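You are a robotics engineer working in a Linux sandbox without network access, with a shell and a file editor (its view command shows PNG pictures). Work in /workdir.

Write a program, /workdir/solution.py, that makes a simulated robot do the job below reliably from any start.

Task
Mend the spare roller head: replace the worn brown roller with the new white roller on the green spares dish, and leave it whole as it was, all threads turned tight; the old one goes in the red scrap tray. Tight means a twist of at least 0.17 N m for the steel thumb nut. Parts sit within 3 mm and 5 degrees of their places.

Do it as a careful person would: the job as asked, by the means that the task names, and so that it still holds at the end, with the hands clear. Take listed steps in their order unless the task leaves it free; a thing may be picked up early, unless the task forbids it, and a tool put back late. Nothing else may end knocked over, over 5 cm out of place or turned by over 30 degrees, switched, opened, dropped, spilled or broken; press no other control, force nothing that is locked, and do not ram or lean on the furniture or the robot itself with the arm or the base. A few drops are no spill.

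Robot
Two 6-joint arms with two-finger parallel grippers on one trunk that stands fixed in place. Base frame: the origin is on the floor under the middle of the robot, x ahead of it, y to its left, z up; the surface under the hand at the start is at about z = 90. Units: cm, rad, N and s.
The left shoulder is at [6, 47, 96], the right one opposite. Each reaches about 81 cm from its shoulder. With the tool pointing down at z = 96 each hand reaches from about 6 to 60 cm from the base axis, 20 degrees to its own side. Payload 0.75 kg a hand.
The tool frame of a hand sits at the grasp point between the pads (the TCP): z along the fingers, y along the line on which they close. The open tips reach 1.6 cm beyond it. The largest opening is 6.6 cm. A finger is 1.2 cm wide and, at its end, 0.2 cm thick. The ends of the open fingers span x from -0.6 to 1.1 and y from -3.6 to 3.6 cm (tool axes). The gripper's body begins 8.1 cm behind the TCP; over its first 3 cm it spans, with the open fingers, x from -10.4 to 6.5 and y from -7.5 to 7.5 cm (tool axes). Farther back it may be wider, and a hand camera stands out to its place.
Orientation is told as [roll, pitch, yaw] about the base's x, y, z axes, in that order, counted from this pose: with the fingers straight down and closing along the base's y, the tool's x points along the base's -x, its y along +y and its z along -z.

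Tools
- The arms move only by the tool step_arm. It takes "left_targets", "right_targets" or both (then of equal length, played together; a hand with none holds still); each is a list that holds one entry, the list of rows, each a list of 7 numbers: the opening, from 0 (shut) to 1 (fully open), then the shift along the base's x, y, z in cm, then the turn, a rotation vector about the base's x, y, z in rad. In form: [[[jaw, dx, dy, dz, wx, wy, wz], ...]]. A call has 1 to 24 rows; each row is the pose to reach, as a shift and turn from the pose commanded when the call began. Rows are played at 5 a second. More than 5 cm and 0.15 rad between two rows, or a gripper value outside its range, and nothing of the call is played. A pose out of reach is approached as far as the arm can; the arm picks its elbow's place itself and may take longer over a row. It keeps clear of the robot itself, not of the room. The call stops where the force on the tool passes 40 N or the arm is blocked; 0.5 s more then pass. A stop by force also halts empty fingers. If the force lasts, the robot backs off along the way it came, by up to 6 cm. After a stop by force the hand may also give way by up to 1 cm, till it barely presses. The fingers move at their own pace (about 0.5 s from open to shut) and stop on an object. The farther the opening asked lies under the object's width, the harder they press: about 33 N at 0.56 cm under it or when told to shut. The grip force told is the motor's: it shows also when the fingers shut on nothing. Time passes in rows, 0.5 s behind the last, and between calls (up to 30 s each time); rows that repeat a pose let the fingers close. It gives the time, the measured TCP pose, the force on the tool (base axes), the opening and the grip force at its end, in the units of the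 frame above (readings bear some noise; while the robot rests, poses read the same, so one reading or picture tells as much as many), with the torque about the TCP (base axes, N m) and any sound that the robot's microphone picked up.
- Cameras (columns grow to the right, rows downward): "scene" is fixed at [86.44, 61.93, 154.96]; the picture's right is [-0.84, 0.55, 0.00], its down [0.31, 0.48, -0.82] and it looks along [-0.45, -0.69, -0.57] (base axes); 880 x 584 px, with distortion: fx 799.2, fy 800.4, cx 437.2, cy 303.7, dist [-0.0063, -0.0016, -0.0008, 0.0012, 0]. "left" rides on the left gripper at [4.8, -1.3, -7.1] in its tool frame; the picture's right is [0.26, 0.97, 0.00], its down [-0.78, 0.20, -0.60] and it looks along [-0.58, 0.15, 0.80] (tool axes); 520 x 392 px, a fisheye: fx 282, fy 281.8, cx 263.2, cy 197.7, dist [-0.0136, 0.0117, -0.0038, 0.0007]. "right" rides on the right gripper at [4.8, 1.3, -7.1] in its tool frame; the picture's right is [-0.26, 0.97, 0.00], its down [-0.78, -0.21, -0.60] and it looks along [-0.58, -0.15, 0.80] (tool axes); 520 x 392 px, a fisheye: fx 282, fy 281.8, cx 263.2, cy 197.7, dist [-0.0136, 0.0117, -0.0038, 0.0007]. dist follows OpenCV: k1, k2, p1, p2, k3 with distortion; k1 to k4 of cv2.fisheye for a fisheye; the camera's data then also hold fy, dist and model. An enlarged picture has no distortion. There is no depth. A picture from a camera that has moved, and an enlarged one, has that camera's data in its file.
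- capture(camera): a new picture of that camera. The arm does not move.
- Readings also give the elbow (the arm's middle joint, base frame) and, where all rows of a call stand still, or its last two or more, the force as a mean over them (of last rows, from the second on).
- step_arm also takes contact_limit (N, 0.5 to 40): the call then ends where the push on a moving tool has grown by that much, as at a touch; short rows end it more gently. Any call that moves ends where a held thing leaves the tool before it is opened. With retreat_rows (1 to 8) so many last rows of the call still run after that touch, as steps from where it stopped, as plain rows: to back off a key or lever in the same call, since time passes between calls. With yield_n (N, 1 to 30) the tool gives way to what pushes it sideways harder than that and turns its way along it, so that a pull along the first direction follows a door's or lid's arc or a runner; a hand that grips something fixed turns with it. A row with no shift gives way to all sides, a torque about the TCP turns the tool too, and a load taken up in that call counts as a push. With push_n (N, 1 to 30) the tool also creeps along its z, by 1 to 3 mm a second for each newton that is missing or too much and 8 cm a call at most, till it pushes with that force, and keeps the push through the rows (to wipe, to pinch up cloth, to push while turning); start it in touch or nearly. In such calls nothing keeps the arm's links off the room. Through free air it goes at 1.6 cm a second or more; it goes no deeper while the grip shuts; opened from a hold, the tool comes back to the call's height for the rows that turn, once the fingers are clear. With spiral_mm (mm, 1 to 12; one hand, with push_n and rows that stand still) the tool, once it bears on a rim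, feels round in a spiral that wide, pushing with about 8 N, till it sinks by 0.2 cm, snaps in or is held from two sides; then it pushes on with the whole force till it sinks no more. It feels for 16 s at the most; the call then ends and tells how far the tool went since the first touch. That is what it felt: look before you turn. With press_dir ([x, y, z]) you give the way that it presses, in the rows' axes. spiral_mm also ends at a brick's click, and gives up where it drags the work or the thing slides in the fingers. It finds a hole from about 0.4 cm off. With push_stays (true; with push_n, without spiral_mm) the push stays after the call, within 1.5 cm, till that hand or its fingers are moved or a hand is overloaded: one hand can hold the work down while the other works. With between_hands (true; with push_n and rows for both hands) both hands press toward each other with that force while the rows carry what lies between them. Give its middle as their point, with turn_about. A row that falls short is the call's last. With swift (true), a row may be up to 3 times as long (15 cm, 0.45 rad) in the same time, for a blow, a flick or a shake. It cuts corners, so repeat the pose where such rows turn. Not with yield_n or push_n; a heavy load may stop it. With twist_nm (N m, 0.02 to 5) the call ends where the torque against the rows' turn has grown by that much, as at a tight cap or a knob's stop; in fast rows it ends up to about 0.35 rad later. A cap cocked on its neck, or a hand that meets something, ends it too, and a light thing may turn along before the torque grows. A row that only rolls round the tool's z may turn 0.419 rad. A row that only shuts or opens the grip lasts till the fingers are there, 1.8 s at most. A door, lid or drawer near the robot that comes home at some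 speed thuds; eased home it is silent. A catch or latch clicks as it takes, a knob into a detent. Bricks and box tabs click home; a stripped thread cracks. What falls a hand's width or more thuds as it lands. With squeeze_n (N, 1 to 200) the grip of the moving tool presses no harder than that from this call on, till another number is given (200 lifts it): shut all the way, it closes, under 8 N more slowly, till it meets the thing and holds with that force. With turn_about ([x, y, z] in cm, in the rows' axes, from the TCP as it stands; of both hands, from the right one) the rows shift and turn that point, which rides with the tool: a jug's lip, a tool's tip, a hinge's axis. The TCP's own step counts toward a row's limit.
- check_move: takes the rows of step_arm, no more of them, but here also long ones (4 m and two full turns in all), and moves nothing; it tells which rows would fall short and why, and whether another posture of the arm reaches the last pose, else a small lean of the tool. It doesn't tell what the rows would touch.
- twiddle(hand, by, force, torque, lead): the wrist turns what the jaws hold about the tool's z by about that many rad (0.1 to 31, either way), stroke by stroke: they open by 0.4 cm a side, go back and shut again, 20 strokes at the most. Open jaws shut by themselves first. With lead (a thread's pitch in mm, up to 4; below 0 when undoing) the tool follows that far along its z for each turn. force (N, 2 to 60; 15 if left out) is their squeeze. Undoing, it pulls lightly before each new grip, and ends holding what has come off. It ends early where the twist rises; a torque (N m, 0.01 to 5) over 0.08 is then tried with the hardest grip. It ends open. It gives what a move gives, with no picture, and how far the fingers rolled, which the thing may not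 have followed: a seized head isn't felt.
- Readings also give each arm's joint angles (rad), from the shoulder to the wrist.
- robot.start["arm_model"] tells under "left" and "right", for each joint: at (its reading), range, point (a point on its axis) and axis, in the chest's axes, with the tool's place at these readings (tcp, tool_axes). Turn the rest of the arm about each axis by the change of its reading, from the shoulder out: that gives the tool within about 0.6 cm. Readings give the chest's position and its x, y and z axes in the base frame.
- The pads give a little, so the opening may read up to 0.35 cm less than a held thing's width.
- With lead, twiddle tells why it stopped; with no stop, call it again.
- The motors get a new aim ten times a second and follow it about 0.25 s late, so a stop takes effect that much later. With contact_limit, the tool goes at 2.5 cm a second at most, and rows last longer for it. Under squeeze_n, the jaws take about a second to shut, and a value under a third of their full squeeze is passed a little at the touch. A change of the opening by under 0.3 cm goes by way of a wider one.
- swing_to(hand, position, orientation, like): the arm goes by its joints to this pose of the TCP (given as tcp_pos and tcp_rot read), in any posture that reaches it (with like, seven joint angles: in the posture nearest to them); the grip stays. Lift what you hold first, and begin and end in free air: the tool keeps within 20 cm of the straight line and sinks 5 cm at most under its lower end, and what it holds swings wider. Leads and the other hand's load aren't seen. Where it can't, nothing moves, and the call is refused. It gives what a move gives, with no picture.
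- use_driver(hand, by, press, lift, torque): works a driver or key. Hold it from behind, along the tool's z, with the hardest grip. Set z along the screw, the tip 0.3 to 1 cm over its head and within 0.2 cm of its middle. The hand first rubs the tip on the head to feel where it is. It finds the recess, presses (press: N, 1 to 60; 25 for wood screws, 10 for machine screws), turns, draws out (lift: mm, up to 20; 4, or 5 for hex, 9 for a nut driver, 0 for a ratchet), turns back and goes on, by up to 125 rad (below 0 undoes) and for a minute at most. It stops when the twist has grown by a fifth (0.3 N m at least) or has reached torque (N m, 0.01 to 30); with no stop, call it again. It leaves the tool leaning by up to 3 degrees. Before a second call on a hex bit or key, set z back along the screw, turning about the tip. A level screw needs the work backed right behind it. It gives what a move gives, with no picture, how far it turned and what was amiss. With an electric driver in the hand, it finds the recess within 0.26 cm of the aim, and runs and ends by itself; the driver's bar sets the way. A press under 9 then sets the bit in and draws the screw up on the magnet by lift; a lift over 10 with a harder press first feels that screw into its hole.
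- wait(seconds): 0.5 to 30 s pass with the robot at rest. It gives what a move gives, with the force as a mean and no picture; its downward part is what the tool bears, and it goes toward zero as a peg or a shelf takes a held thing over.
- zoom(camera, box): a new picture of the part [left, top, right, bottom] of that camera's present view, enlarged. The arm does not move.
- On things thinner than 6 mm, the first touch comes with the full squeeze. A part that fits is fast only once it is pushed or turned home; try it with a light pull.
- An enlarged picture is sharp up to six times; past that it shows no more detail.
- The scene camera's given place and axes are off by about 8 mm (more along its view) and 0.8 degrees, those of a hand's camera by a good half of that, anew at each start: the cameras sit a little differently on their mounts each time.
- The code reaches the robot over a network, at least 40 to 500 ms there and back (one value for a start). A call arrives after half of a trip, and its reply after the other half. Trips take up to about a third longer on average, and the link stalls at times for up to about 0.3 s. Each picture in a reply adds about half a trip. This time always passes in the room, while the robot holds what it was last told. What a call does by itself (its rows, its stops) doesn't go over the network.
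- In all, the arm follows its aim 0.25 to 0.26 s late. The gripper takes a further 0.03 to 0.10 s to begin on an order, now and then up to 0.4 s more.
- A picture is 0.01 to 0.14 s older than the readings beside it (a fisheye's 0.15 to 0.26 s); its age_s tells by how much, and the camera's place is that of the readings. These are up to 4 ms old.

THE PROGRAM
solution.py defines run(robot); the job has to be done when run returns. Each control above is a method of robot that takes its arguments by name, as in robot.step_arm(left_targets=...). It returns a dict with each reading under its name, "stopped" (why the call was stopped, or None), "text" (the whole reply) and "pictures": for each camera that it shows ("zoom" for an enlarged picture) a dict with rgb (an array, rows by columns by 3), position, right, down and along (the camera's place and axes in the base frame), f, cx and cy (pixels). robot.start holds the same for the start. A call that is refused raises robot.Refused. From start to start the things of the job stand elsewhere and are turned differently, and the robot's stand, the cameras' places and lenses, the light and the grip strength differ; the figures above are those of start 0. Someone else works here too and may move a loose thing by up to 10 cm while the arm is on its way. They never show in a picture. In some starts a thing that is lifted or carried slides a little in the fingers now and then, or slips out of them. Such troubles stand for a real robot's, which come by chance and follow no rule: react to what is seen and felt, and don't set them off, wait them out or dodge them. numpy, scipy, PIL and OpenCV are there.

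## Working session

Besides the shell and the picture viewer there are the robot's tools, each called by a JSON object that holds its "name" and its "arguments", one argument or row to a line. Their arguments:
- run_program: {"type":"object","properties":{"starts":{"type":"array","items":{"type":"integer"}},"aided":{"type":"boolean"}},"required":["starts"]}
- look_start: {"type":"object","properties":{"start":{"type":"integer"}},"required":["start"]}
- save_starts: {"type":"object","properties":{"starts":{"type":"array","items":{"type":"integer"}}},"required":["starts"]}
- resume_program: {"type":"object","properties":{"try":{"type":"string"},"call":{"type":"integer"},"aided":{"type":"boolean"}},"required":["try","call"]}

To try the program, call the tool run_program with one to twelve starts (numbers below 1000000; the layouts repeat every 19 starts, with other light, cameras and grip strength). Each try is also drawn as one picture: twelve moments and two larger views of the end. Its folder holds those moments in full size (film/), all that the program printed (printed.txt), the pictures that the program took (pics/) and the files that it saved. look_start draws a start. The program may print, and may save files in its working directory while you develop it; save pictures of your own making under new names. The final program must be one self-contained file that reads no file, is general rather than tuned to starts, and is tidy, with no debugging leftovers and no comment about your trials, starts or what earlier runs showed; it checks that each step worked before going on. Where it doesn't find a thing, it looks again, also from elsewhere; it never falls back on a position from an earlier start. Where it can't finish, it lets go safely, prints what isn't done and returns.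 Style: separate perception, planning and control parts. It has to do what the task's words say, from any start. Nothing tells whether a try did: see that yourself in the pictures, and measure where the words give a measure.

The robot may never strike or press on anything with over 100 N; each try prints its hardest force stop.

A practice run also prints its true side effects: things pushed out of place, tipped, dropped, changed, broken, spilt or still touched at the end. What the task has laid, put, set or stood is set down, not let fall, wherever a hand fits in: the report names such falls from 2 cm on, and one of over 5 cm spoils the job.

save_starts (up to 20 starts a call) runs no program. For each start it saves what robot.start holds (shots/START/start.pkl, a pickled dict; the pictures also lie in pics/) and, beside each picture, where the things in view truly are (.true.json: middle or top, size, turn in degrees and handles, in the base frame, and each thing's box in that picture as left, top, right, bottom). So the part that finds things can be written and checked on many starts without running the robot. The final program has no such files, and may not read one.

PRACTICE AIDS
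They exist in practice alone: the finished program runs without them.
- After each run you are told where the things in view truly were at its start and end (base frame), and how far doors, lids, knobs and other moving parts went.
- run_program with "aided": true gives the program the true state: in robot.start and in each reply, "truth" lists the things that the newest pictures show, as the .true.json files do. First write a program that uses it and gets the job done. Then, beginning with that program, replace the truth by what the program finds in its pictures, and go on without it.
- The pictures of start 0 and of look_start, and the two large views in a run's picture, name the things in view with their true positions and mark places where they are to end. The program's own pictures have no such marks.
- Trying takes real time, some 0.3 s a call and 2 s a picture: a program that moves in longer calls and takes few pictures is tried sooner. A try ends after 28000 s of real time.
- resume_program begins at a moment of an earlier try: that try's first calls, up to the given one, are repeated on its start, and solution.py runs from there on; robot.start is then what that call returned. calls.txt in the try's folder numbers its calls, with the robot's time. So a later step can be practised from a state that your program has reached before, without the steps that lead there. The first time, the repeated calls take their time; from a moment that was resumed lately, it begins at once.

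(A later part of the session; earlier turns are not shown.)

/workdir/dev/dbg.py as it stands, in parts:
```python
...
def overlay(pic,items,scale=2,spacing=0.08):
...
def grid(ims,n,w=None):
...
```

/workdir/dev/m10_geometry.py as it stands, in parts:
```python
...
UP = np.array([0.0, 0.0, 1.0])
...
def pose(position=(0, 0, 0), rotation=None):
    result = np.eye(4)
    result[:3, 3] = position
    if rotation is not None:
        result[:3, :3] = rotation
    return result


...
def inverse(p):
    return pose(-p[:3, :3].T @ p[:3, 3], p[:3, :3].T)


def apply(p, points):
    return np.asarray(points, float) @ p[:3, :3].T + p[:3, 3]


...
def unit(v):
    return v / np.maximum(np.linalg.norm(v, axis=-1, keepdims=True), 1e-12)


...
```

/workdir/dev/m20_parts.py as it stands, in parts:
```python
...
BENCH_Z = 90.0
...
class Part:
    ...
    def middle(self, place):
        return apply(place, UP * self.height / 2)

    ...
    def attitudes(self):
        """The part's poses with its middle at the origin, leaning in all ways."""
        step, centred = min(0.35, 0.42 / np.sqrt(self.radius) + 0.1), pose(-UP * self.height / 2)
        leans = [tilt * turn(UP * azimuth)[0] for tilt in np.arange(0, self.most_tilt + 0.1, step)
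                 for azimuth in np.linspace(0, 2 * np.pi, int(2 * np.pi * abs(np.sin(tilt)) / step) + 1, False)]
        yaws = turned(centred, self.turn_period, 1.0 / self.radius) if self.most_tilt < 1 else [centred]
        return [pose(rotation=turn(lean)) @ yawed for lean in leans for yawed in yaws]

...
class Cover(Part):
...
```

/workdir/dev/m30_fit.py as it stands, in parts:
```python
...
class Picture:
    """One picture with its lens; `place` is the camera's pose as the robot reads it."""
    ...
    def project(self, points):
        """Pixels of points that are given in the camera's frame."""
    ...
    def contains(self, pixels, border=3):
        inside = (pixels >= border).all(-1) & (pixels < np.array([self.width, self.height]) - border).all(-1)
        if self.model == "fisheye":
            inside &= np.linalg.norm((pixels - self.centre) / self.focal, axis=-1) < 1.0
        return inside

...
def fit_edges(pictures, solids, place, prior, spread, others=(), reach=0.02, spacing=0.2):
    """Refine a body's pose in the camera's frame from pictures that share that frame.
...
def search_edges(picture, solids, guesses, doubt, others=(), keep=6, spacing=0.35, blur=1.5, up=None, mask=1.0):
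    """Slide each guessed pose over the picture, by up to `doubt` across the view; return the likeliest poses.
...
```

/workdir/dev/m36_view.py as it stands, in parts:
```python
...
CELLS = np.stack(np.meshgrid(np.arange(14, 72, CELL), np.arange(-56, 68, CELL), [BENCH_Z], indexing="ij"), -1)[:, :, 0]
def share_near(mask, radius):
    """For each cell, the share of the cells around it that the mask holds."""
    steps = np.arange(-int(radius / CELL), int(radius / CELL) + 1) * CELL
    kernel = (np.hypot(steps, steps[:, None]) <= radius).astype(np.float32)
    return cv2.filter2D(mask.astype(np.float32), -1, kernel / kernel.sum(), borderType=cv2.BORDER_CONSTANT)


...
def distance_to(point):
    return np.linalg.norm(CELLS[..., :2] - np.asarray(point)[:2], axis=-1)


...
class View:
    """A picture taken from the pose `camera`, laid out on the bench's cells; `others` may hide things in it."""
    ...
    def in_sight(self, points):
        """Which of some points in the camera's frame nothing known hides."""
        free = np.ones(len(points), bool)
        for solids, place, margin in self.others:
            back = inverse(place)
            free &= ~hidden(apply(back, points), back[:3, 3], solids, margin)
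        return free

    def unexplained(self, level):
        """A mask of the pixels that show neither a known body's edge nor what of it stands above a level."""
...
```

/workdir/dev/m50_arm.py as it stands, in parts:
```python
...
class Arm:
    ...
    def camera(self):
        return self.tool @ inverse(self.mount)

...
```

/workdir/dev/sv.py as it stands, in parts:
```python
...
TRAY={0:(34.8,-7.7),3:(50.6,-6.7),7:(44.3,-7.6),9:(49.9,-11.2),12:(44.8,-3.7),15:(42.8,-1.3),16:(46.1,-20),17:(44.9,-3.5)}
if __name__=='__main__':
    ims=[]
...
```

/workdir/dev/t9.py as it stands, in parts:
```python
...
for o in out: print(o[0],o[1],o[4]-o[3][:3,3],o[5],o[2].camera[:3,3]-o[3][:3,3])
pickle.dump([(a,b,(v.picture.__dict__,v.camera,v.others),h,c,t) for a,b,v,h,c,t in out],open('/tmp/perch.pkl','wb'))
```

```bash
cd /workdir/dev; cat m20_parts.py; cat dbg.py; cat x_common.py x_drop.py
```

```text
# ======================================================================================
# The things of the job. Each has its origin in the middle of its underside, z up.
# The head's x points at its raceway, its y along the line of the two studs.
# ======================================================================================

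BENCH_Z = 90.0
BENCH_MIDDLE = np.array([40.0, 8.0, BENCH_Z])
STUD_Y, STUD_TOP = 5.2, 8.4
PIN_CIRCLE, PIN_TOP = 2.1, 6.3
PINS = [PIN_CIRCLE * np.array([np.cos(a), np.sin(a)]) for a in np.radians([180, 60, -60])]
ROLLER_SEAT, PLATE_SEAT, COVER_SEAT, NUT_SEAT = 3.6, 5.8, 6.5, 7.4
TRAY_FLOOR, BLOCK_TOP = 0.4, 3.0
FULL_OPENING = 6.6
PAD = np.array([0.35, 0, 1.2])  # the middle of the finger pads, in the tool's frame


def head_shape():
    solids = [slab(4.444, 6.702, 0.39, 2.906), Cylinder(0, 0, 2.893, 3.1, 3.56)]
    for y in (-STUD_Y, STUD_Y):
        solids += [Cylinder(0, y, 0.695, 2.95, COVER_SEAT), Cylinder(0, y, 0.28, COVER_SEAT, STUD_TOP, "top sides")]
    angles = np.linspace(-1.13, 1.13, 9)
    for a, b in zip(angles, angles[1:]):
        corners = ((3.318, a), (4.191, a), (4.191, b), (3.318, b))
        solids.append(prism([(r * np.cos(t), r * np.sin(t)) for r, t in corners], 2.95, 5.145, "top foot"))
    return solids + [Cylinder(x, y, 0.22, ROLLER_SEAT, PIN_TOP, "top sides") for x, y in PINS]


def roller_shape(x=0.0, y=0.0, z=0.0):
    return [Cylinder(x, y, 0.79, z, z + 2.2), ring(x, y, 0.33, z + 2.2), ring(x, y, 0.33, z)]


def plate_shape(x=0.0, y=0.0, z=0.0):
    holes = [ring(x + dx, y + dy, 0.352, z + dz) for dx, dy in PINS for dz in (0, 0.556)]
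    return [Cylinder(x, y, 2.905, z, z + 0.556), Cylinder(x, y, 0.794, z + 0.556, z + 1.915), *holes]


def cover_shape(x=0.0, y=0.0, z=0.0):
    return [slab(2.7, 6.6, z, z + 0.9, opaque=False), ring(x, y, 0.92, z + 0.9)]


def nut_shape(x=0.0, y=0.0, z=0.0):
    return [Cylinder(x, y, 0.74, z, z + 0.52, "foot sides"), Cylinder(x, y, 1.227, z + 0.52, z + 1.6),
            ring(x, y, 0.32, z + 1.6), ring(x, y, 0.32, z)]


def tray_shape():
    return [slab(3.5, 4.5, 0, 2.5, edges="top foot"), slab(3.15, 4.15, 2.4, 2.5, edges="top", opaque=False)]


def tray_walls():
    corners = np.array([(3.5, 4.5), (-3.5, 4.5), (-3.5, -4.5), (3.5, -4.5), (3.5, 4.5)])
    return [prism([a, b, 0.9 * b, 0.9 * a], 0, 2.5) for a, b in zip(corners, corners[1:])]


def side_wall(head):
    """The hood's side wall with its socket, beyond the right end of the head, as (solids, pose)."""
    return [slab(30, 20, 0, 80)], pose((head[0] + 39, head[1] - 64, BENCH_Z))


def finger_shape(opening):
    """Both fingers in the tool's frame, with the edges that stand out in the hand camera."""
    solids = []
    for side in (-1, 1):
        def at(x, y, z):
            return x, side * (opening / 2 + y), z
        far, near, outer = at(-0.104, -0.01, 1.6), at(0.884, -0.01, 1.6), at(0.884, 0.152, 1.6)
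        far_end, outer_end = at(-1.897, 0.491, -3.4), at(1.464, 1.53, -1.4)
        corners = [far, near, outer, at(-0.104, 0.152, 1.6), at(-2.614, 0.691, -5.4), at(2.237, 0.691, -5.4),
                   at(2.237, 3.367, -5.4), at(-2.614, 3.367, -5.4)]
        solids.append(Hull(corners, [(far, far_end), (far, near), (near, outer), (outer, outer_end)]))
        profile = ((2.2, -3.0), (3.3, -4.3), (3.4, -5.2), (2.6, -6.3), (2.6, -8.0), (-2.6, -8.0), (-2.6, -5.4))
        solids.append(Hull([at(x, y, z) for x, z in profile for y in (0.7, 2.9)]))
    return solids


def hand_outline(opening):
    """Points on the outside of a hand, in the tool's frame: fingers, rail and the two cameras."""
    tips, knuckles = np.array([(-0.1, 0.15, 1.6), (0.88, 0.15, 1.6)]), np.array([(-2.6, 3.4, -5.4), (3.4, 3.4, -5.0)])
    finger = np.concatenate([tips + share * (knuckles - tips) for share in (0, 0.1, 0.2, 0.35, 0.5, 0.75, 1)])
    finger[:, 1] += opening / 2
    rail = [(x, y, -8.1) for x in (-3.4, -1.1, 1.1, 3.4) for y in np.linspace(-7.5, 7.5, 7)]
    cameras = [(x, y, z) for x, z in ((6.5, -7.6), (4.8, -6.6), (-7.5, -9.8), (-10.4, -10.8)) for y in (-2.4, 0, 2.4)]
    return np.concatenate([finger, finger * (1, -1, 1), rail, cameras])


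def is_brown(colour):
    return colour is not None and colour[2] < 0.7 * colour[0] and colour[1] > 0.45 * colour[0]


def is_white(colour):
    return colour is not None and colour.min() > max(0.7 * colour.max(), 80)


def is_grey(colour):
    return colour is not None and colour.min() + 10 > 0.6 * colour.max()


class Part:
    """A loose part: where it belongs on the head, and where it is.

    It is either `seated`, `rise` above its seat, or at `place`; `lost` tells that it has to be sought near there,
    and `misses` lists where it was sought in vain.
    A grip is the height of the pads' middle over the part's underside, and the width between them.
    `tilts` are the angles from upright at which it can be laid down; past `most_tilt` it is not met or looks the same.
    `turn_period` is 0 if it is round; `may_be` tells whether it may have a colour; searches sample it by `grain`.
    """

    turn_period, contrast, grain, most_tilt, may_be = 0.0, 1.0, 0.1, np.pi, staticmethod(is_grey)

    def __init__(self, x, y, seated=True):
        self.seat = pose((x, y, self.seat_z))
        self.rims = np.concatenate([points for solid in self.shape() for points, _ in solid.samples(UP, 0.1)])
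        self.seated, self.rise, self.place, self.lost, self.misses = seated, 0.0, None, False, []

    def middle(self, place):
        return apply(place, UP * self.height / 2)

    def outline(self, place):
        return apply(place, self.rims)

    def lowest(self, place):
        return self.outline(place)[:, 2].min()

    def stance(self, tilt):
        """The part's pose on a level surface, tipped about its y, with its middle over the origin."""
        tipped = pose(rotation=turn((0, tilt, 0))) @ pose(-UP * self.height / 2)
        return raised(tipped, -self.lowest(tipped))

    def stances(self, tilt):
        """That pose, turned about the vertical in all ways that look different."""
        period = 2 * np.pi if np.sin(tilt) > 0.1 else self.turn_period
        return turned(self.stance(tilt), period, min(np.pi / 8, 1.0 / self.radius))

    def attitudes(self):
        """The part's poses with its middle at the origin, leaning in all ways."""
        step, centred = min(0.35, 0.42 / np.sqrt(self.radius) + 0.1), pose(-UP * self.height / 2)
        leans = [tilt * turn(UP * azimuth)[0] for tilt in np.arange(0, self.most_tilt + 0.1, step)
                 for azimuth in np.linspace(0, 2 * np.pi, int(2 * np.pi * abs(np.sin(tilt)) / step) + 1, False)]
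        yaws = turned(centred, self.turn_period, 1.0 / self.radius) if self.most_tilt < 1 else [centred]
        return [pose(rotation=turn(lean)) @ yawed for lean in leans for yawed in yaws]

    def aligned(self, place, other):
        """A pose of the part that looks the same as `place` and is as near to `other` as can be."""
        if self.most_tilt < np.pi and place[:3, 2] @ (other[:3, 2] + 0.3 * UP) < 0:
            place = place @ pose(UP * self.height, TOOL_DOWN)
        angle = yaw_of(inverse(place) @ other)
        return place @ upright(0, 0, 0, angle - (wrap(angle, self.turn_period) if self.turn_period else 0))


class Nut(Part):
    name, shape = "thumb nut", staticmethod(nut_shape)
    radius, height, seat_z, entry_z = 1.25, 1.6, NUT_SEAT, STUD_TOP
    top_grip, side_grip, tilts = (0.9, 2.45), (1.06, 2.45), (0, np.pi / 2, np.pi)
    undone = 0.0  # how far it has been screwed up its stud, by the count of the wrist's turns


class Cover(Part):
    name, shape = "cover", staticmethod(cover_shape)
    radius, height, seat_z, entry_z = 7.1, 0.9, COVER_SEAT, STUD_TOP
    top_grip, side_grip, tilts = (0.55, 5.4), (0.45, 5.4), (0,)
    turn_period, contrast, grain, most_tilt = np.pi, 2.5, 0.3, 0.9


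class Plate(Part):
    name, shape = "rotor plate", staticmethod(plate_shape)
    radius, height, seat_z, entry_z = 2.9, 1.9, PLATE_SEAT, PIN_TOP
    top_grip, side_grip, tilts = (1.2, 1.6), (0.3, 5.8), (0, 1.0, 2.57, np.pi)
    turn_period, grain = 2 * np.pi / 3, 0.13


class Roller(Part):
    name, shape = "roller", staticmethod(roller_shape)
    radius, height, seat_z, entry_z = 0.8, 2.2, ROLLER_SEAT, PIN_TOP
    top_grip, side_grip, tilts = (1.2, 1.6), (1.1, 1.6), (0, np.pi / 2)
    contrast, most_tilt, may_be = 1.5, np.pi / 2, staticmethod(is_white)
import json,glob,pickle,sys,os
def say(*a): pass
for f in sorted(glob.glob('/workdir/dev/m[0-9]*.py')): exec(compile(open(f).read(),f,'exec'))
def loadpic(path):
    d=json.load(open(path[:-4]+'.json')); d['rgb']=cv2.imread(path)[:,:,::-1]; return Picture(d)
def overlay(pic,items,scale=2,spacing=0.08):
    im=cv2.resize(pic.rgb[:,:,::-1],None,fx=scale,fy=scale,interpolation=cv2.INTER_CUBIC).copy()
    cols=[(0,0,255),(0,255,0),(255,0,255),(255,128,0),(0,255,255)]
    for k,(solids,place,others) in enumerate(items):
        p,t,g=visible_edges(solids,place,others,spacing)
        px=pic.project(apply(place,p)); px=px[pic.contains(px,0)]
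        q=np.round((px+.5)*scale-.5).astype(int)
        q=q[(q[:,0]<im.shape[1])&(q[:,1]<im.shape[0])]
        im[q[:,1],q[:,0]]=cols[k%5]
        if scale>=2:
            q=q[(q[:,0]<im.shape[1]-1)&(q[:,1]<im.shape[0]-1)]
            im[q[:,1]+1,q[:,0]]=cols[k%5]; im[q[:,1],q[:,0]+1]=cols[k%5]; im[q[:,1]+1,q[:,0]+1]=cols[k%5]
    return im
def grid(ims,n,w=None):
    if w: ims=[cv2.resize(i,(w,int(i.shape[0]*w/i.shape[1])),interpolation=cv2.INTER_AREA) for i in ims]
    W=max(i.shape[1] for i in ims); ims=list(ims)
    while len(ims)%n: ims.append(ims[0]*0)
    rows=[]
    for i in range(0,len(ims),n):
        H=max(x.shape[0] for x in ims[i:i+n])
        rows.append(np.hstack([np.pad(x,((0,H-x.shape[0]),(0,W-x.shape[1]),(0,0))) for x in ims[i:i+n]]))
    return np.vstack(rows)
np.set_printoptions(precision=3,suppress=True,linewidth=160)
def _ss(self,d):
    self.__dict__.update(d)
    if "tones" not in d: self.rgb=cv2.imdecode(d["rgb"],1); retone(self,self.contrast)
def retone(p,c): p.tones=c*cv2.GaussianBlur(np.sqrt(p.rgb.astype(np.float32)+8),(0,0),0.7); return p
Picture.__setstate__=_ss
def _vss(self,s):
    if isinstance(s,dict): self.__dict__.update(s)
    else: self.__init__(*s)
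View.__setstate__=_vss
class _U(pickle.Unpickler):
    def persistent_load(self,p): return None if p=='R' else globals()[p[1:]]
def records(run,names=None,only=None):
    f=open('/workdir/runs/%s/fits.pkl'%run,'rb')
    while True:
        try: r=_U(f).load()
        except EOFError: return
        if (names is None or r['name'] in names) and (only is None or r['n'] in only): r['run']=run; yield r
def ck(run,i): return _U(open('/workdir/runs/%s/ck_%d.pkl'%(run,i),'rb')).load()
def show(r,scale=1):
    a=r['args']; pic=a[0] if isinstance(a[0],Picture) else a[0].picture
    res=r['res']; items=[]
    if r['name']=='tinted_places': items=[(cover_shape(),inverse(a[0].camera)@p,[]) for p in res]
    elif r['name'].startswith('likely'): items=[(a[1].shape(),inverse(a[0].camera)@p,[]) for p in res]
    elif r['name']=='fit_part' and not isinstance(a[0],Picture): items=[(a[1].shape(),res.place,a[0].others)]
    elif r['name'] in('fit_part','fit_on_seat','fit_load'): items=[(a[1].shape(),res.place,a[-1])]
    elif r['name']=='fit_head': items=[(a[1],res.place if res else a[2],a[-1])]
    elif r['name']=='find_tray' and res is not None: items=[(tray_shape(),inverse(a[0].camera)@res,a[0].others)]
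    elif r['name']=='find_head' and res is not None: items=[(a[1],inverse(a[0].camera)@res,a[0].others)]
    im=overlay(pic,items,2,0.1); im=cv2.resize(im,None,fx=scale/2,fy=scale/2,interpolation=cv2.INTER_AREA)
    cv2.putText(im,'%s #%d %s %s'%(r['run'][-7:],r['n'],r['name'],'%.2f'%res.support if hasattr(res,'support') else ''),(3,14),0,0.5,(0,255,255),1); return im
def showall(specs,out='/workdir/v/a.png',n=4,w=400):
    ims=[show(r) for run,ns in specs for r in records(run,only=ns)]
    cv2.imwrite(out,grid(ims,n,w))


# ---- dev only ----
import pickle,time,traceback
LOG=open('log.txt','w'); np.set_printoptions(precision=3,suppress=True,linewidth=200)
T0=time.time(); LINK=[None]; TRUE={}
def say(*a):
    l=LINK[0]
    if a[0] in('STEP','SETBACK') and l:
        a=(*a,'| call',l.n,'t %.0f real %.0f'%(l.readings['time_s'],time.time()-T0)); tr()
    print(*a,file=LOG,flush=True)
def extra(r): return [l for l in r['text'].split('\n') if not l.startswith(('left','right','chest','time'))]
_call=Link.call; Link.n=0
def _counted(self,name,**a):
    LINK[0]=self
    r=_call(self,name,**a); self.n+=1
    if self.readings['time_s']>DEADLINE: raise RuntimeError('deadline')
    if r.get('truth'): TRUE['now']=(self.n,[t for t in r['truth'] if 'centre' in t and any(k in t['name'] for k in('roller','nut','cover','plate','tray'))])
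    if 'sound' in r.get('text','') or 'heard' in r.get('text',''): say('   SOUND',self.n,[l[:150] for l in extra(r) if 'sound' in l or 'heard' in l])
    if r.get('stopped'): say('   STOP',self.n,r['stopped'][:150])
    return r
Link.call=_counted
def tr():
    if TRUE: say('   truth#%d'%TRUE['now'][0],' '.join('%s%s/%d/%d'%(t['name'].split()[-1] if 'brown' not in t['name'] else 'brown',tuple(t['centre']),t['yaw'],t['tilt']) for t in TRUE['now'][1]).replace(', ',','))
class _P(pickle.Pickler):
    def persistent_id(self,o):
        if callable(o) and getattr(o,'__module__',0)==__name__ and globals().get(getattr(o,'__name__',''),0) is o: return 'C'+o.__name__
        if o is ROBOT[0]: return 'R'
class _U(pickle.Unpickler):
    def persistent_load(self,p): return ROBOT[0] if p=='R' else globals()[p[1:]]
ROBOT=[None]
def checkpoint(job,name):
    link=job.arms[0].link; ROBOT[0]=link.robot; r=link.readings
    link.readings={k:v for k,v in r.items() if k not in('pictures','truth')}
    with open('ck_%s.pkl'%name,'wb') as f: _P(f).dump(job)
def restore(robot,path):
    ROBOT[0]=robot
    job=_U(open('/workdir/runs/'+path,'rb')).load(); job.arms[0].link.readings=robot.start; LINK[0]=job.arms[0].link
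    return job
RESUME=None; LAST=99; DEADLINE=1500
def run(robot):
    job,first=(restore(robot,RESUME),int(RESUME.split('_')[-1][:-4])) if RESUME else (Job(robot),0)
    LINK[0]=job.arms[0].link
    try:
        for i,(task,step) in list(enumerate(job.steps()))[first:LAST]:
            say('STEP',i,task); checkpoint(job,i)
            trouble=job.persist(step)
            if trouble: say('GAVE UP',trouble); print('gave up',i,trouble); break
        say('STEP','end'); job.finish()
    except BaseException: say(traceback.format_exc()); print('crash')
# record the inputs of the fits for offline replay
_init=Picture.__init__
def _init2(self,data,contrast=1.0): _init(self,data,contrast); self.contrast=contrast
Picture.__init__=_init2
def _gs(self):
    d=dict(self.__dict__); d.pop('tones'); d['rgb']=cv2.imencode('.png',d['rgb'])[1]; return d
def _ss(self,d):
    self.__dict__.update(d); self.rgb=cv2.imdecode(d['rgb'],1)
    self.tones=self.contrast*cv2.GaussianBlur(np.sqrt(self.rgb.astype(np.float32)+8),(0,0),0.7)
Picture.__getstate__=_gs; Picture.__setstate__=_ss
def _vgs(self): return (self.picture,self.camera,self.others)
def _vss(self,s): self.__init__(*s)
View.__getstate__=_vgs; View.__setstate__=_vss
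REC=open('fits.pkl','wb'); NREC=[0]
def _rec(f):
    def g(*a):
        r=f(*a); say('   #%d'%NREC[0],f.__name__) if r is None and f.__name__=='fit_head' else 0
        _P(REC).dump(dict(n=NREC[0],name=f.__name__,args=a,res=r,truth=TRUE.get('now'),call=LINK[0].n)); REC.flush(); NREC[0]+=1
        return r
    return g
for _n in('fit_head','fit_part','fit_on_seat','fit_load','find_tray','likely_places','likely_perches','tinted_places'): globals()[_n]=_rec(globals()[_n])
_fh=find_head
def find_head(view,solids):
    global fit_head
    keep,fit_head=fit_head,fit_head.__closure__[0].cell_contents
    try: return _rec(_fh)(view,solids)
    finally: fit_head=keep
_say=say
def say(*a):
    if TRUE and isinstance(a[0],str):
        if a[0].startswith(('   stroke','   grip ')) or a[0]=='   grip': a=(*a,' '.join('%.1f/%d'%(t['centre'][2],t['yaw']) for t in TRUE['now'][1] if 'nut' in t['name'] and t['centre'][2]>97))
    if isinstance(a[0],str) and a[0].startswith(('   head','   seat','   part','   load','   tray','   find_head')): a=(*a,'#%d'%(NREC[0]-1))
    _say(*a)
# ---- dev only: let the load fall at random rows ----
DROP_P=0.42; DROP_MAX=5; DROP=dict(load=None,at=None,n=0,rng=None)
_send=Arm.send
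def _dropping(self,aims,jaws=None,**o):
    d=DROP
    if d['rng'] is None: d['rng']=np.random.default_rng(int(abs(self.link.robot.start['left_tcp_pos'][0]*1e4+self.link.robot.start['right_tcp_pos'][1]*1e6))+SEED)
    if self.load is None and all(a.load is None for a in ARMS): d['load']=None
    if self not in ARMS: ARMS.append(self)
    if self.load is not None and jaws is None and self.jaw==0:
        if d['load'] is not self.load:
            d['load']=self.load; d['at']=int(d['rng'].uniform(3,26)) if d['rng'].random()<DROP_P and d['n']<DROP_MAX else None
        if d['at'] is not None:
            if d['at']<len(aims):
                k=d['at']; d['at']=None; d['n']+=1; wide=min(self.opening+0.5,FULL_OPENING)
                aims=list(aims[:k+1])+[aims[min(k+1,len(aims)-1)]]*4
                aims=aims[:24]; jaws=([0.0]*k+[wide,wide,wide,0.0,0.0])[:24]
                _send(self,aims,jaws,**o); _send(self,[self.aim],[0.0])
                say('   DROPPED',self.load.name,(self.tool@self.hold)[:3,3],self.opening)
                return 'dropped by harness' if self.has_lost_load() else None
            d['at']-=len(aims)
    return _send(self,aims,jaws,**o)
Arm.send=_dropping; ARMS=[]; SEED=1
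TRIES=5; DEADLINE=1900
```

```bash
cd /workdir/dev; cat > t10.py <<'E'
exec(open('dbg.py').read())
import time
S=pickle.load(open('/tmp/perch.pkl','rb'))
def mk(s):
    run,n,(pd,cam,others),h,c,t=s
    p=Picture.__new__(Picture); p.__dict__.update(pd); return View(p,cam,others)
if __name__=='__main__':
    ims=[]
    for i,s in enumerate(S):
        v=mk(s); print(i,s[0],s[1],s[4]-s[3][:3,3],s[5],v.camera[:3,3]-s[3][:3,3])
        im=v.picture.rgb[:,:,::-1].copy(); px=v.picture.project(apply(inverse(v.camera),s[4])); cv2.circle(im,tuple(int(x) for x in px),3,(0,0,255),-1); cv2.putText(im,str(i),(3,20),0,0.7,(0,255,255),2); ims.append(im)
    cv2.imwrite('/workdir/v/a.png',grid(ims,5,360))
E
python3 t10.py
```

```text
0 029_start4 28 [0.  1.3 8.9] 0 [-8.295  2.715 23.681]
1 029_start4 37 [0.  1.3 8.9] 0 [-7.888 -4.635 24.42 ]
2 029_start4 41 [0.  1.3 8.9] 0 [-6.012  7.598 29.641]
3 029_start4 49 [0.  1.3 8.9] 0 [-12.56    2.458  29.14 ]
4 029_start4 52 [0.  1.3 8.9] 0 [-10.495  20.817  30.166]
5 029_start4 53 [0.  1.3 8.9] 0 [-6.449 -1.981 25.099]
6 027_start18 52 [6.8 5.5 2. ] 37 [-7.831  2.032 22.721]
7 027_start18 63 [6.8 5.5 2. ] 37 [-6.277 -5.639 22.591]
8 027_start14 97 [ 2.  13.5  1.7] 28 [-7.705  2.417 23.22 ]
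9 027_start14 109 [ 2.  13.5  1.7] 28 [-6.849 -6.113 23.438]
10 029_start8 74 [ 6.1 10.6  1.4] 8 [-2.813 12.512 29.013]
11 029_start14 37 [6.6 7.1 1.4] 21 [-1.07   8.192 29.371]
12 029_start14 42 [6.6 7.1 1.4] 21 [-8.513  2.044 23.395]
13 029_start14 56 [6.6 7.1 1.4] 21 [-6.528 -6.116 23.163]
14 029_start14 58 [6.6 7.1 1.4] 21 [-0.352  7.078 28.953]
15 029_start14 60 [6.6 7.1 1.4] 21 [ 0.52  10.199 29.185]
16 029_start14 62 [6.6 7.1 1.4] 21 [-10.12   -0.667  28.853]
17 029_start14 64 [6.6 7.1 1.4] 21 [-5.083 -5.635 26.983]
```

View /workdir/v/a.png

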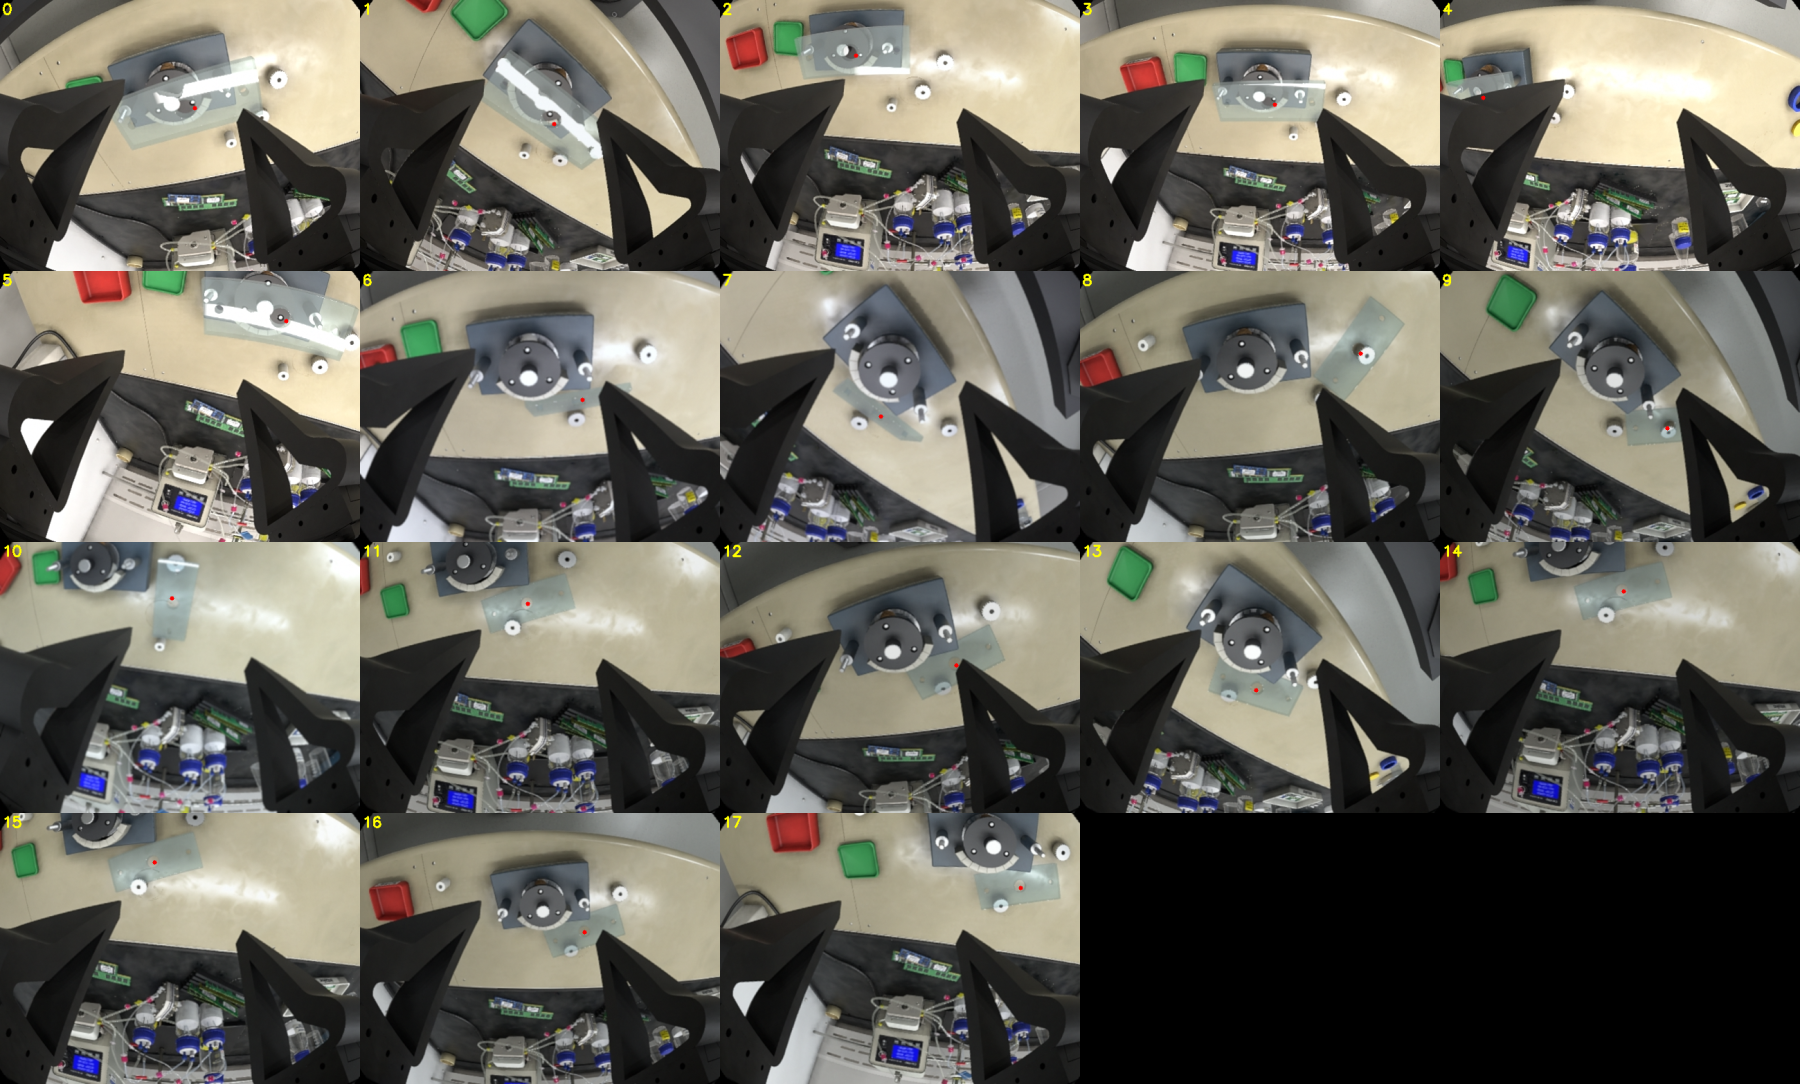

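```bash
cd /workdir/dev; cat > t11.py <<'E'
__name__='x'
exec(open('t10.py').read())
part=Cover(0,0)
print(len(part.attitudes()))
for blur in (2.5,4):
  for i in (0,1,2,3,5,6,7,8,12,13,16):
    s=S[i]; v=mk(s); head=s[3]; back=inverse(v.camera); t0=time.time()
    guesses=[back@pose(apply(head,UP*h))@a for h in np.arange(1.8,9.5,1.8) for a in part.attitudes()]
    places=search_edges(v.picture,part.shape(),guesses,9.0,keep=40,spacing=2*part.grain,blur=blur,mask=v.unexplained(BENCH_Z+10))
    t1=time.time()
    fits=[fit_edges([v.picture],part.shape(),p,p,(1,1,1,.15,.15,.15),v.others,reach=0.04,spacing=0.2) for p in places]
    t2=time.time()
    def miss(f):
        m=part.middle(v.camera@f.place); e=v.camera[:3,3]; return np.linalg.norm(np.cross(m-e,unit(s[4]-e)))
    o=sorted(range(len(fits)),key=lambda k:-fits[k].support*(fits[k].count>100))
    print(blur,i,'%.1f %.1f'%(t1-t0,t2-t1),' '.join('%d:%.2f/%d/%.1f'%(k,fits[k].support,fits[k].count,miss(fits[k])) for k in o[:5]),'| true ranks',[k for k in range(len(fits)) if miss(fits[k])<0.8][:5])
E
python3 t11.py
```

```text
897
2.5 0 19.8 1.3 39:0.72/105/5.4 34:0.72/150/6.4 10:0.69/164/6.5 7:0.69/149/6.4 11:0.68/149/6.4 | true ranks []
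2.5 1 16.9 1.9 11:0.68/194/7.0 35:0.65/203/6.7 16:0.64/205/6.7 31:0.51/285/9.4 21:0.50/283/9.5 | true ranks []
2.5 2 11.6 1.3 9:0.67/189/5.4 35:0.63/317/3.3 8:0.57/217/5.7 21:0.56/215/5.8 5:0.56/217/5.8 | true ranks []
2.5 3 11.1 1.6 29:0.58/412/11.9 34:0.55/412/10.1 21:0.54/412/10.2 25:0.54/412/10.7 18:0.54/412/10.2 | true ranks []
2.5 5 13.2 1.6 39:0.70/131/2.9 7:0.70/387/0.7 10:0.70/387/0.7 9:0.70/387/0.7 13:0.70/387/0.7 | true ranks [1, 3, 7, 8, 9]
2.5 6 18.4 1.3 37:0.73/162/10.0 13:0.71/185/9.7 23:0.70/200/9.3 17:0.69/209/9.4 11:0.65/213/9.9 | true ranks []
2.5 7 17.9 1.4 29:0.56/282/11.9 25:0.55/284/11.8 19:0.54/285/11.7 12:0.54/282/11.5 16:0.53/271/11.6 | true ranks []
2.5 8 18.1 1.5 35:0.66/233/11.3 39:0.66/224/11.3 28:0.65/226/11.3 19:0.65/197/11.2 29:0.59/304/11.6 | true ranks []
2.5 12 19.5 1.9 35:0.43/298/13.7 29:0.42/293/14.1 0:0.41/376/13.0 21:0.41/381/9.8 33:0.41/379/12.6 | true ranks []
2.5 13 19.0 1.6 16:0.53/412/12.3 22:0.51/365/11.0 17:0.50/364/11.1 27:0.49/365/11.0 39:0.49/387/10.1 | true ranks []
2.5 16 12.1 1.5 2:0.45/371/13.7 13:0.45/372/13.7 4:0.44/370/13.5 1:0.44/360/14.3 9:0.44/371/13.4 | true ranks []
4 0 17.0 1.4 39:0.71/165/6.5 11:0.69/164/6.5 6:0.69/149/6.4 10:0.68/149/6.4 19:0.67/169/5.0 | true ranks []
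4 1 16.7 2.2 22:0.51/285/9.5 23:0.51/285/9.4 16:0.48/254/10.1 34:0.47/269/10.4 10:0.47/285/9.4 | true ranks []
4 2 15.3 2.0 39:0.67/189/5.4 23:0.66/188/6.3 6:0.57/217/5.7 2:0.56/216/5.8 19:0.56/216/5.8 | true ranks []
4 3 11.8 1.8 29:0.55/412/10.1 36:0.55/412/10.0 37:0.54/412/10.2 16:0.54/412/10.2 35:0.54/412/10.3 | true ranks []
4 5 16.1 1.6 37:0.70/387/0.7 6:0.70/387/0.7 8:0.70/387/0.7 20:0.70/387/0.7 15:0.70/387/0.7 | true ranks [2, 3, 6, 7, 8]
4 6 18.0 1.4 27:0.68/212/9.0 20:0.62/266/8.7 34:0.61/173/11.0 0:0.59/183/11.3 18:0.59/215/12.1 | true ranks []
4 7 19.0 1.7 22:0.56/282/11.9 10:0.55/283/11.8 15:0.55/283/11.6 19:0.53/309/11.6 29:0.51/278/12.1 | true ranks []
4 8 18.2 1.5 34:0.58/174/13.4 36:0.58/141/12.5 35:0.51/170/12.7 24:0.49/210/13.3 21:0.47/119/13.2 | true ranks []
4 12 20.8 1.6 35:0.44/381/9.5 21:0.42/294/14.1 17:0.42/294/14.1 37:0.42/294/14.1 26:0.41/383/9.7 | true ranks []
4 13 16.8 1.5 20:0.52/368/10.8 13:0.51/364/11.1 19:0.51/372/10.4 17:0.50/362/11.2 14:0.49/360/11.1 | true ranks []
4 16 11.5 1.5 7:0.46/371/13.7 1:0.45/359/14.2 8:0.45/372/13.7 2:0.44/371/13.7 20:0.44/363/14.0 | true ranks []
```

```bash
cd /workdir/dev; cat > t11.py <<'E'
__name__='x'
exec(open('t10.py').read())
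part=Cover(0,0)
def painted(v,cells):
    p=v.picture; im=np.zeros((p.height,p.width),np.uint8)
    px=p.project(apply(inverse(v.camera),CELLS[cells]))
    for c,r in px[p.contains(px)].round(): cv2.circle(im,(int(c),int(r)),8,1,-1)
    return im
ims=[]
for blur in (3,):
  for i in (0,1,2,3,5,6,7,8,12,13,16):
    s=S[i]; v=mk(s); head=s[3]; back=inverse(v.camera); t0=time.time()
    v0=View(v.picture,v.camera,v.others[:1])
    tinted=v0.tinted.copy(); tinted[tinted]=v.in_sight(apply(back,CELLS[tinted])); tinted&=share_near(tinted,0.8)>0.4
    tinted&=distance_to(head[:3,3])<16
    mask=painted(v,tinted)*v.unexplained(BENCH_Z+10)
    guesses=[back@pose(apply(head,UP*h))@a for h in np.arange(1.8,9.5,1.8) for a in part.attitudes()]
    places=search_edges(v.picture,part.shape(),guesses,9.0,keep=20,spacing=2*part.grain,blur=blur,mask=mask)
    t1=time.time()
    fits=[fit_edges([v.picture],part.shape(),p,p,(1,1,1,.15,.15,.15),v.others,reach=0.04,spacing=0.2) for p in places]
    t2=time.time()
    def miss(f):
        m=part.middle(v.camera@f.place); e=v.camera[:3,3]; return np.linalg.norm(np.cross(m-e,unit(s[4]-e)))
    o=sorted(range(len(fits)),key=lambda k:-fits[k].merit)
    print(blur,i,'%.1f %.1f'%(t1-t0,t2-t1),' '.join('%d:%.2f/%d/%.1f/%.1f'%(k,fits[k].support,fits[k].count,miss(fits[k]),np.linalg.norm(part.middle(v.camera@fits[k].place)-s[4])) for k in o[:4]),'| true ranks',[k for k in range(len(fits)) if miss(fits[k])<0.8][:5])
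    im=overlay(v.picture,[(part.shape(),fits[k].place,[]) for k in o[:2]],2,0.1); m=cv2.resize(mask.astype(np.float32),None,fx=2,fy=2)[...,None]; ims.append((im*(0.55+0.45*m)).astype(np.uint8))
cv2.imwrite('/workdir/v/a.png',grid(ims,4,450))
E
python3 t11.py
```

```text
3 0 17.3 0.8 15:0.58/279/2.2/5.1 19:0.60/242/2.7/5.2 12:0.51/304/2.3/5.6 9:0.57/243/3.8/7.5 | true ranks []
3 1 15.1 0.7 4:0.46/397/10.4/11.2 12:0.58/229/1.7/4.7 15:0.44/369/6.2/7.7 18:0.45/328/6.0/6.8 | true ranks [16]
3 2 10.6 0.7 3:0.41/366/4.3/4.3 8:0.38/405/3.8/4.0 2:0.38/407/4.5/5.3 11:0.36/392/4.1/4.3 | true ranks []
3 3 10.6 0.7 19:0.59/388/0.3/0.4 9:0.65/280/2.0/4.5 6:0.69/245/1.4/4.3 7:0.72/225/1.5/4.6 | true ranks [19]
3 5 12.5 0.6 16:0.80/182/3.7/8.3 3:0.68/205/3.3/7.4 8:0.74/175/3.5/7.9 0:0.62/222/2.5/4.9 | true ranks [19]
3 6 16.6 0.7 11:0.48/270/3.7/5.7 19:0.48/268/3.7/5.9 5:0.44/244/3.5/6.6 2:0.44/241/3.7/5.2 | true ranks []
3 7 16.3 0.7 16:0.46/347/11.6/14.0 2:0.43/322/11.7/14.0 8:0.40/379/9.9/14.2 6:0.43/314/11.5/14.0 | true ranks []
3 8 16.1 0.6 16:0.51/251/6.0/6.4 0:0.47/305/5.5/8.4 2:0.46/303/5.6/8.6 7:0.45/286/5.0/9.9 | true ranks []
3 12 15.3 0.6 6:0.66/253/0.4/0.5 0:0.62/252/0.5/0.8 18:0.57/254/0.5/1.1 2:0.56/252/0.8/2.3 | true ranks [0, 1, 2, 3, 4]
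3 13 15.1 0.7 4:0.64/280/0.4/1.2 9:0.64/280/0.4/1.2 10:0.56/269/0.9/4.1 2:0.51/297/1.1/6.3 | true ranks [4, 9]
3 16 10.7 0.7 12:0.43/355/9.7/13.6 4:0.43/351/10.0/13.4 17:0.43/359/9.8/13.7 6:0.43/356/10.1/13.4 | true ranks []
```

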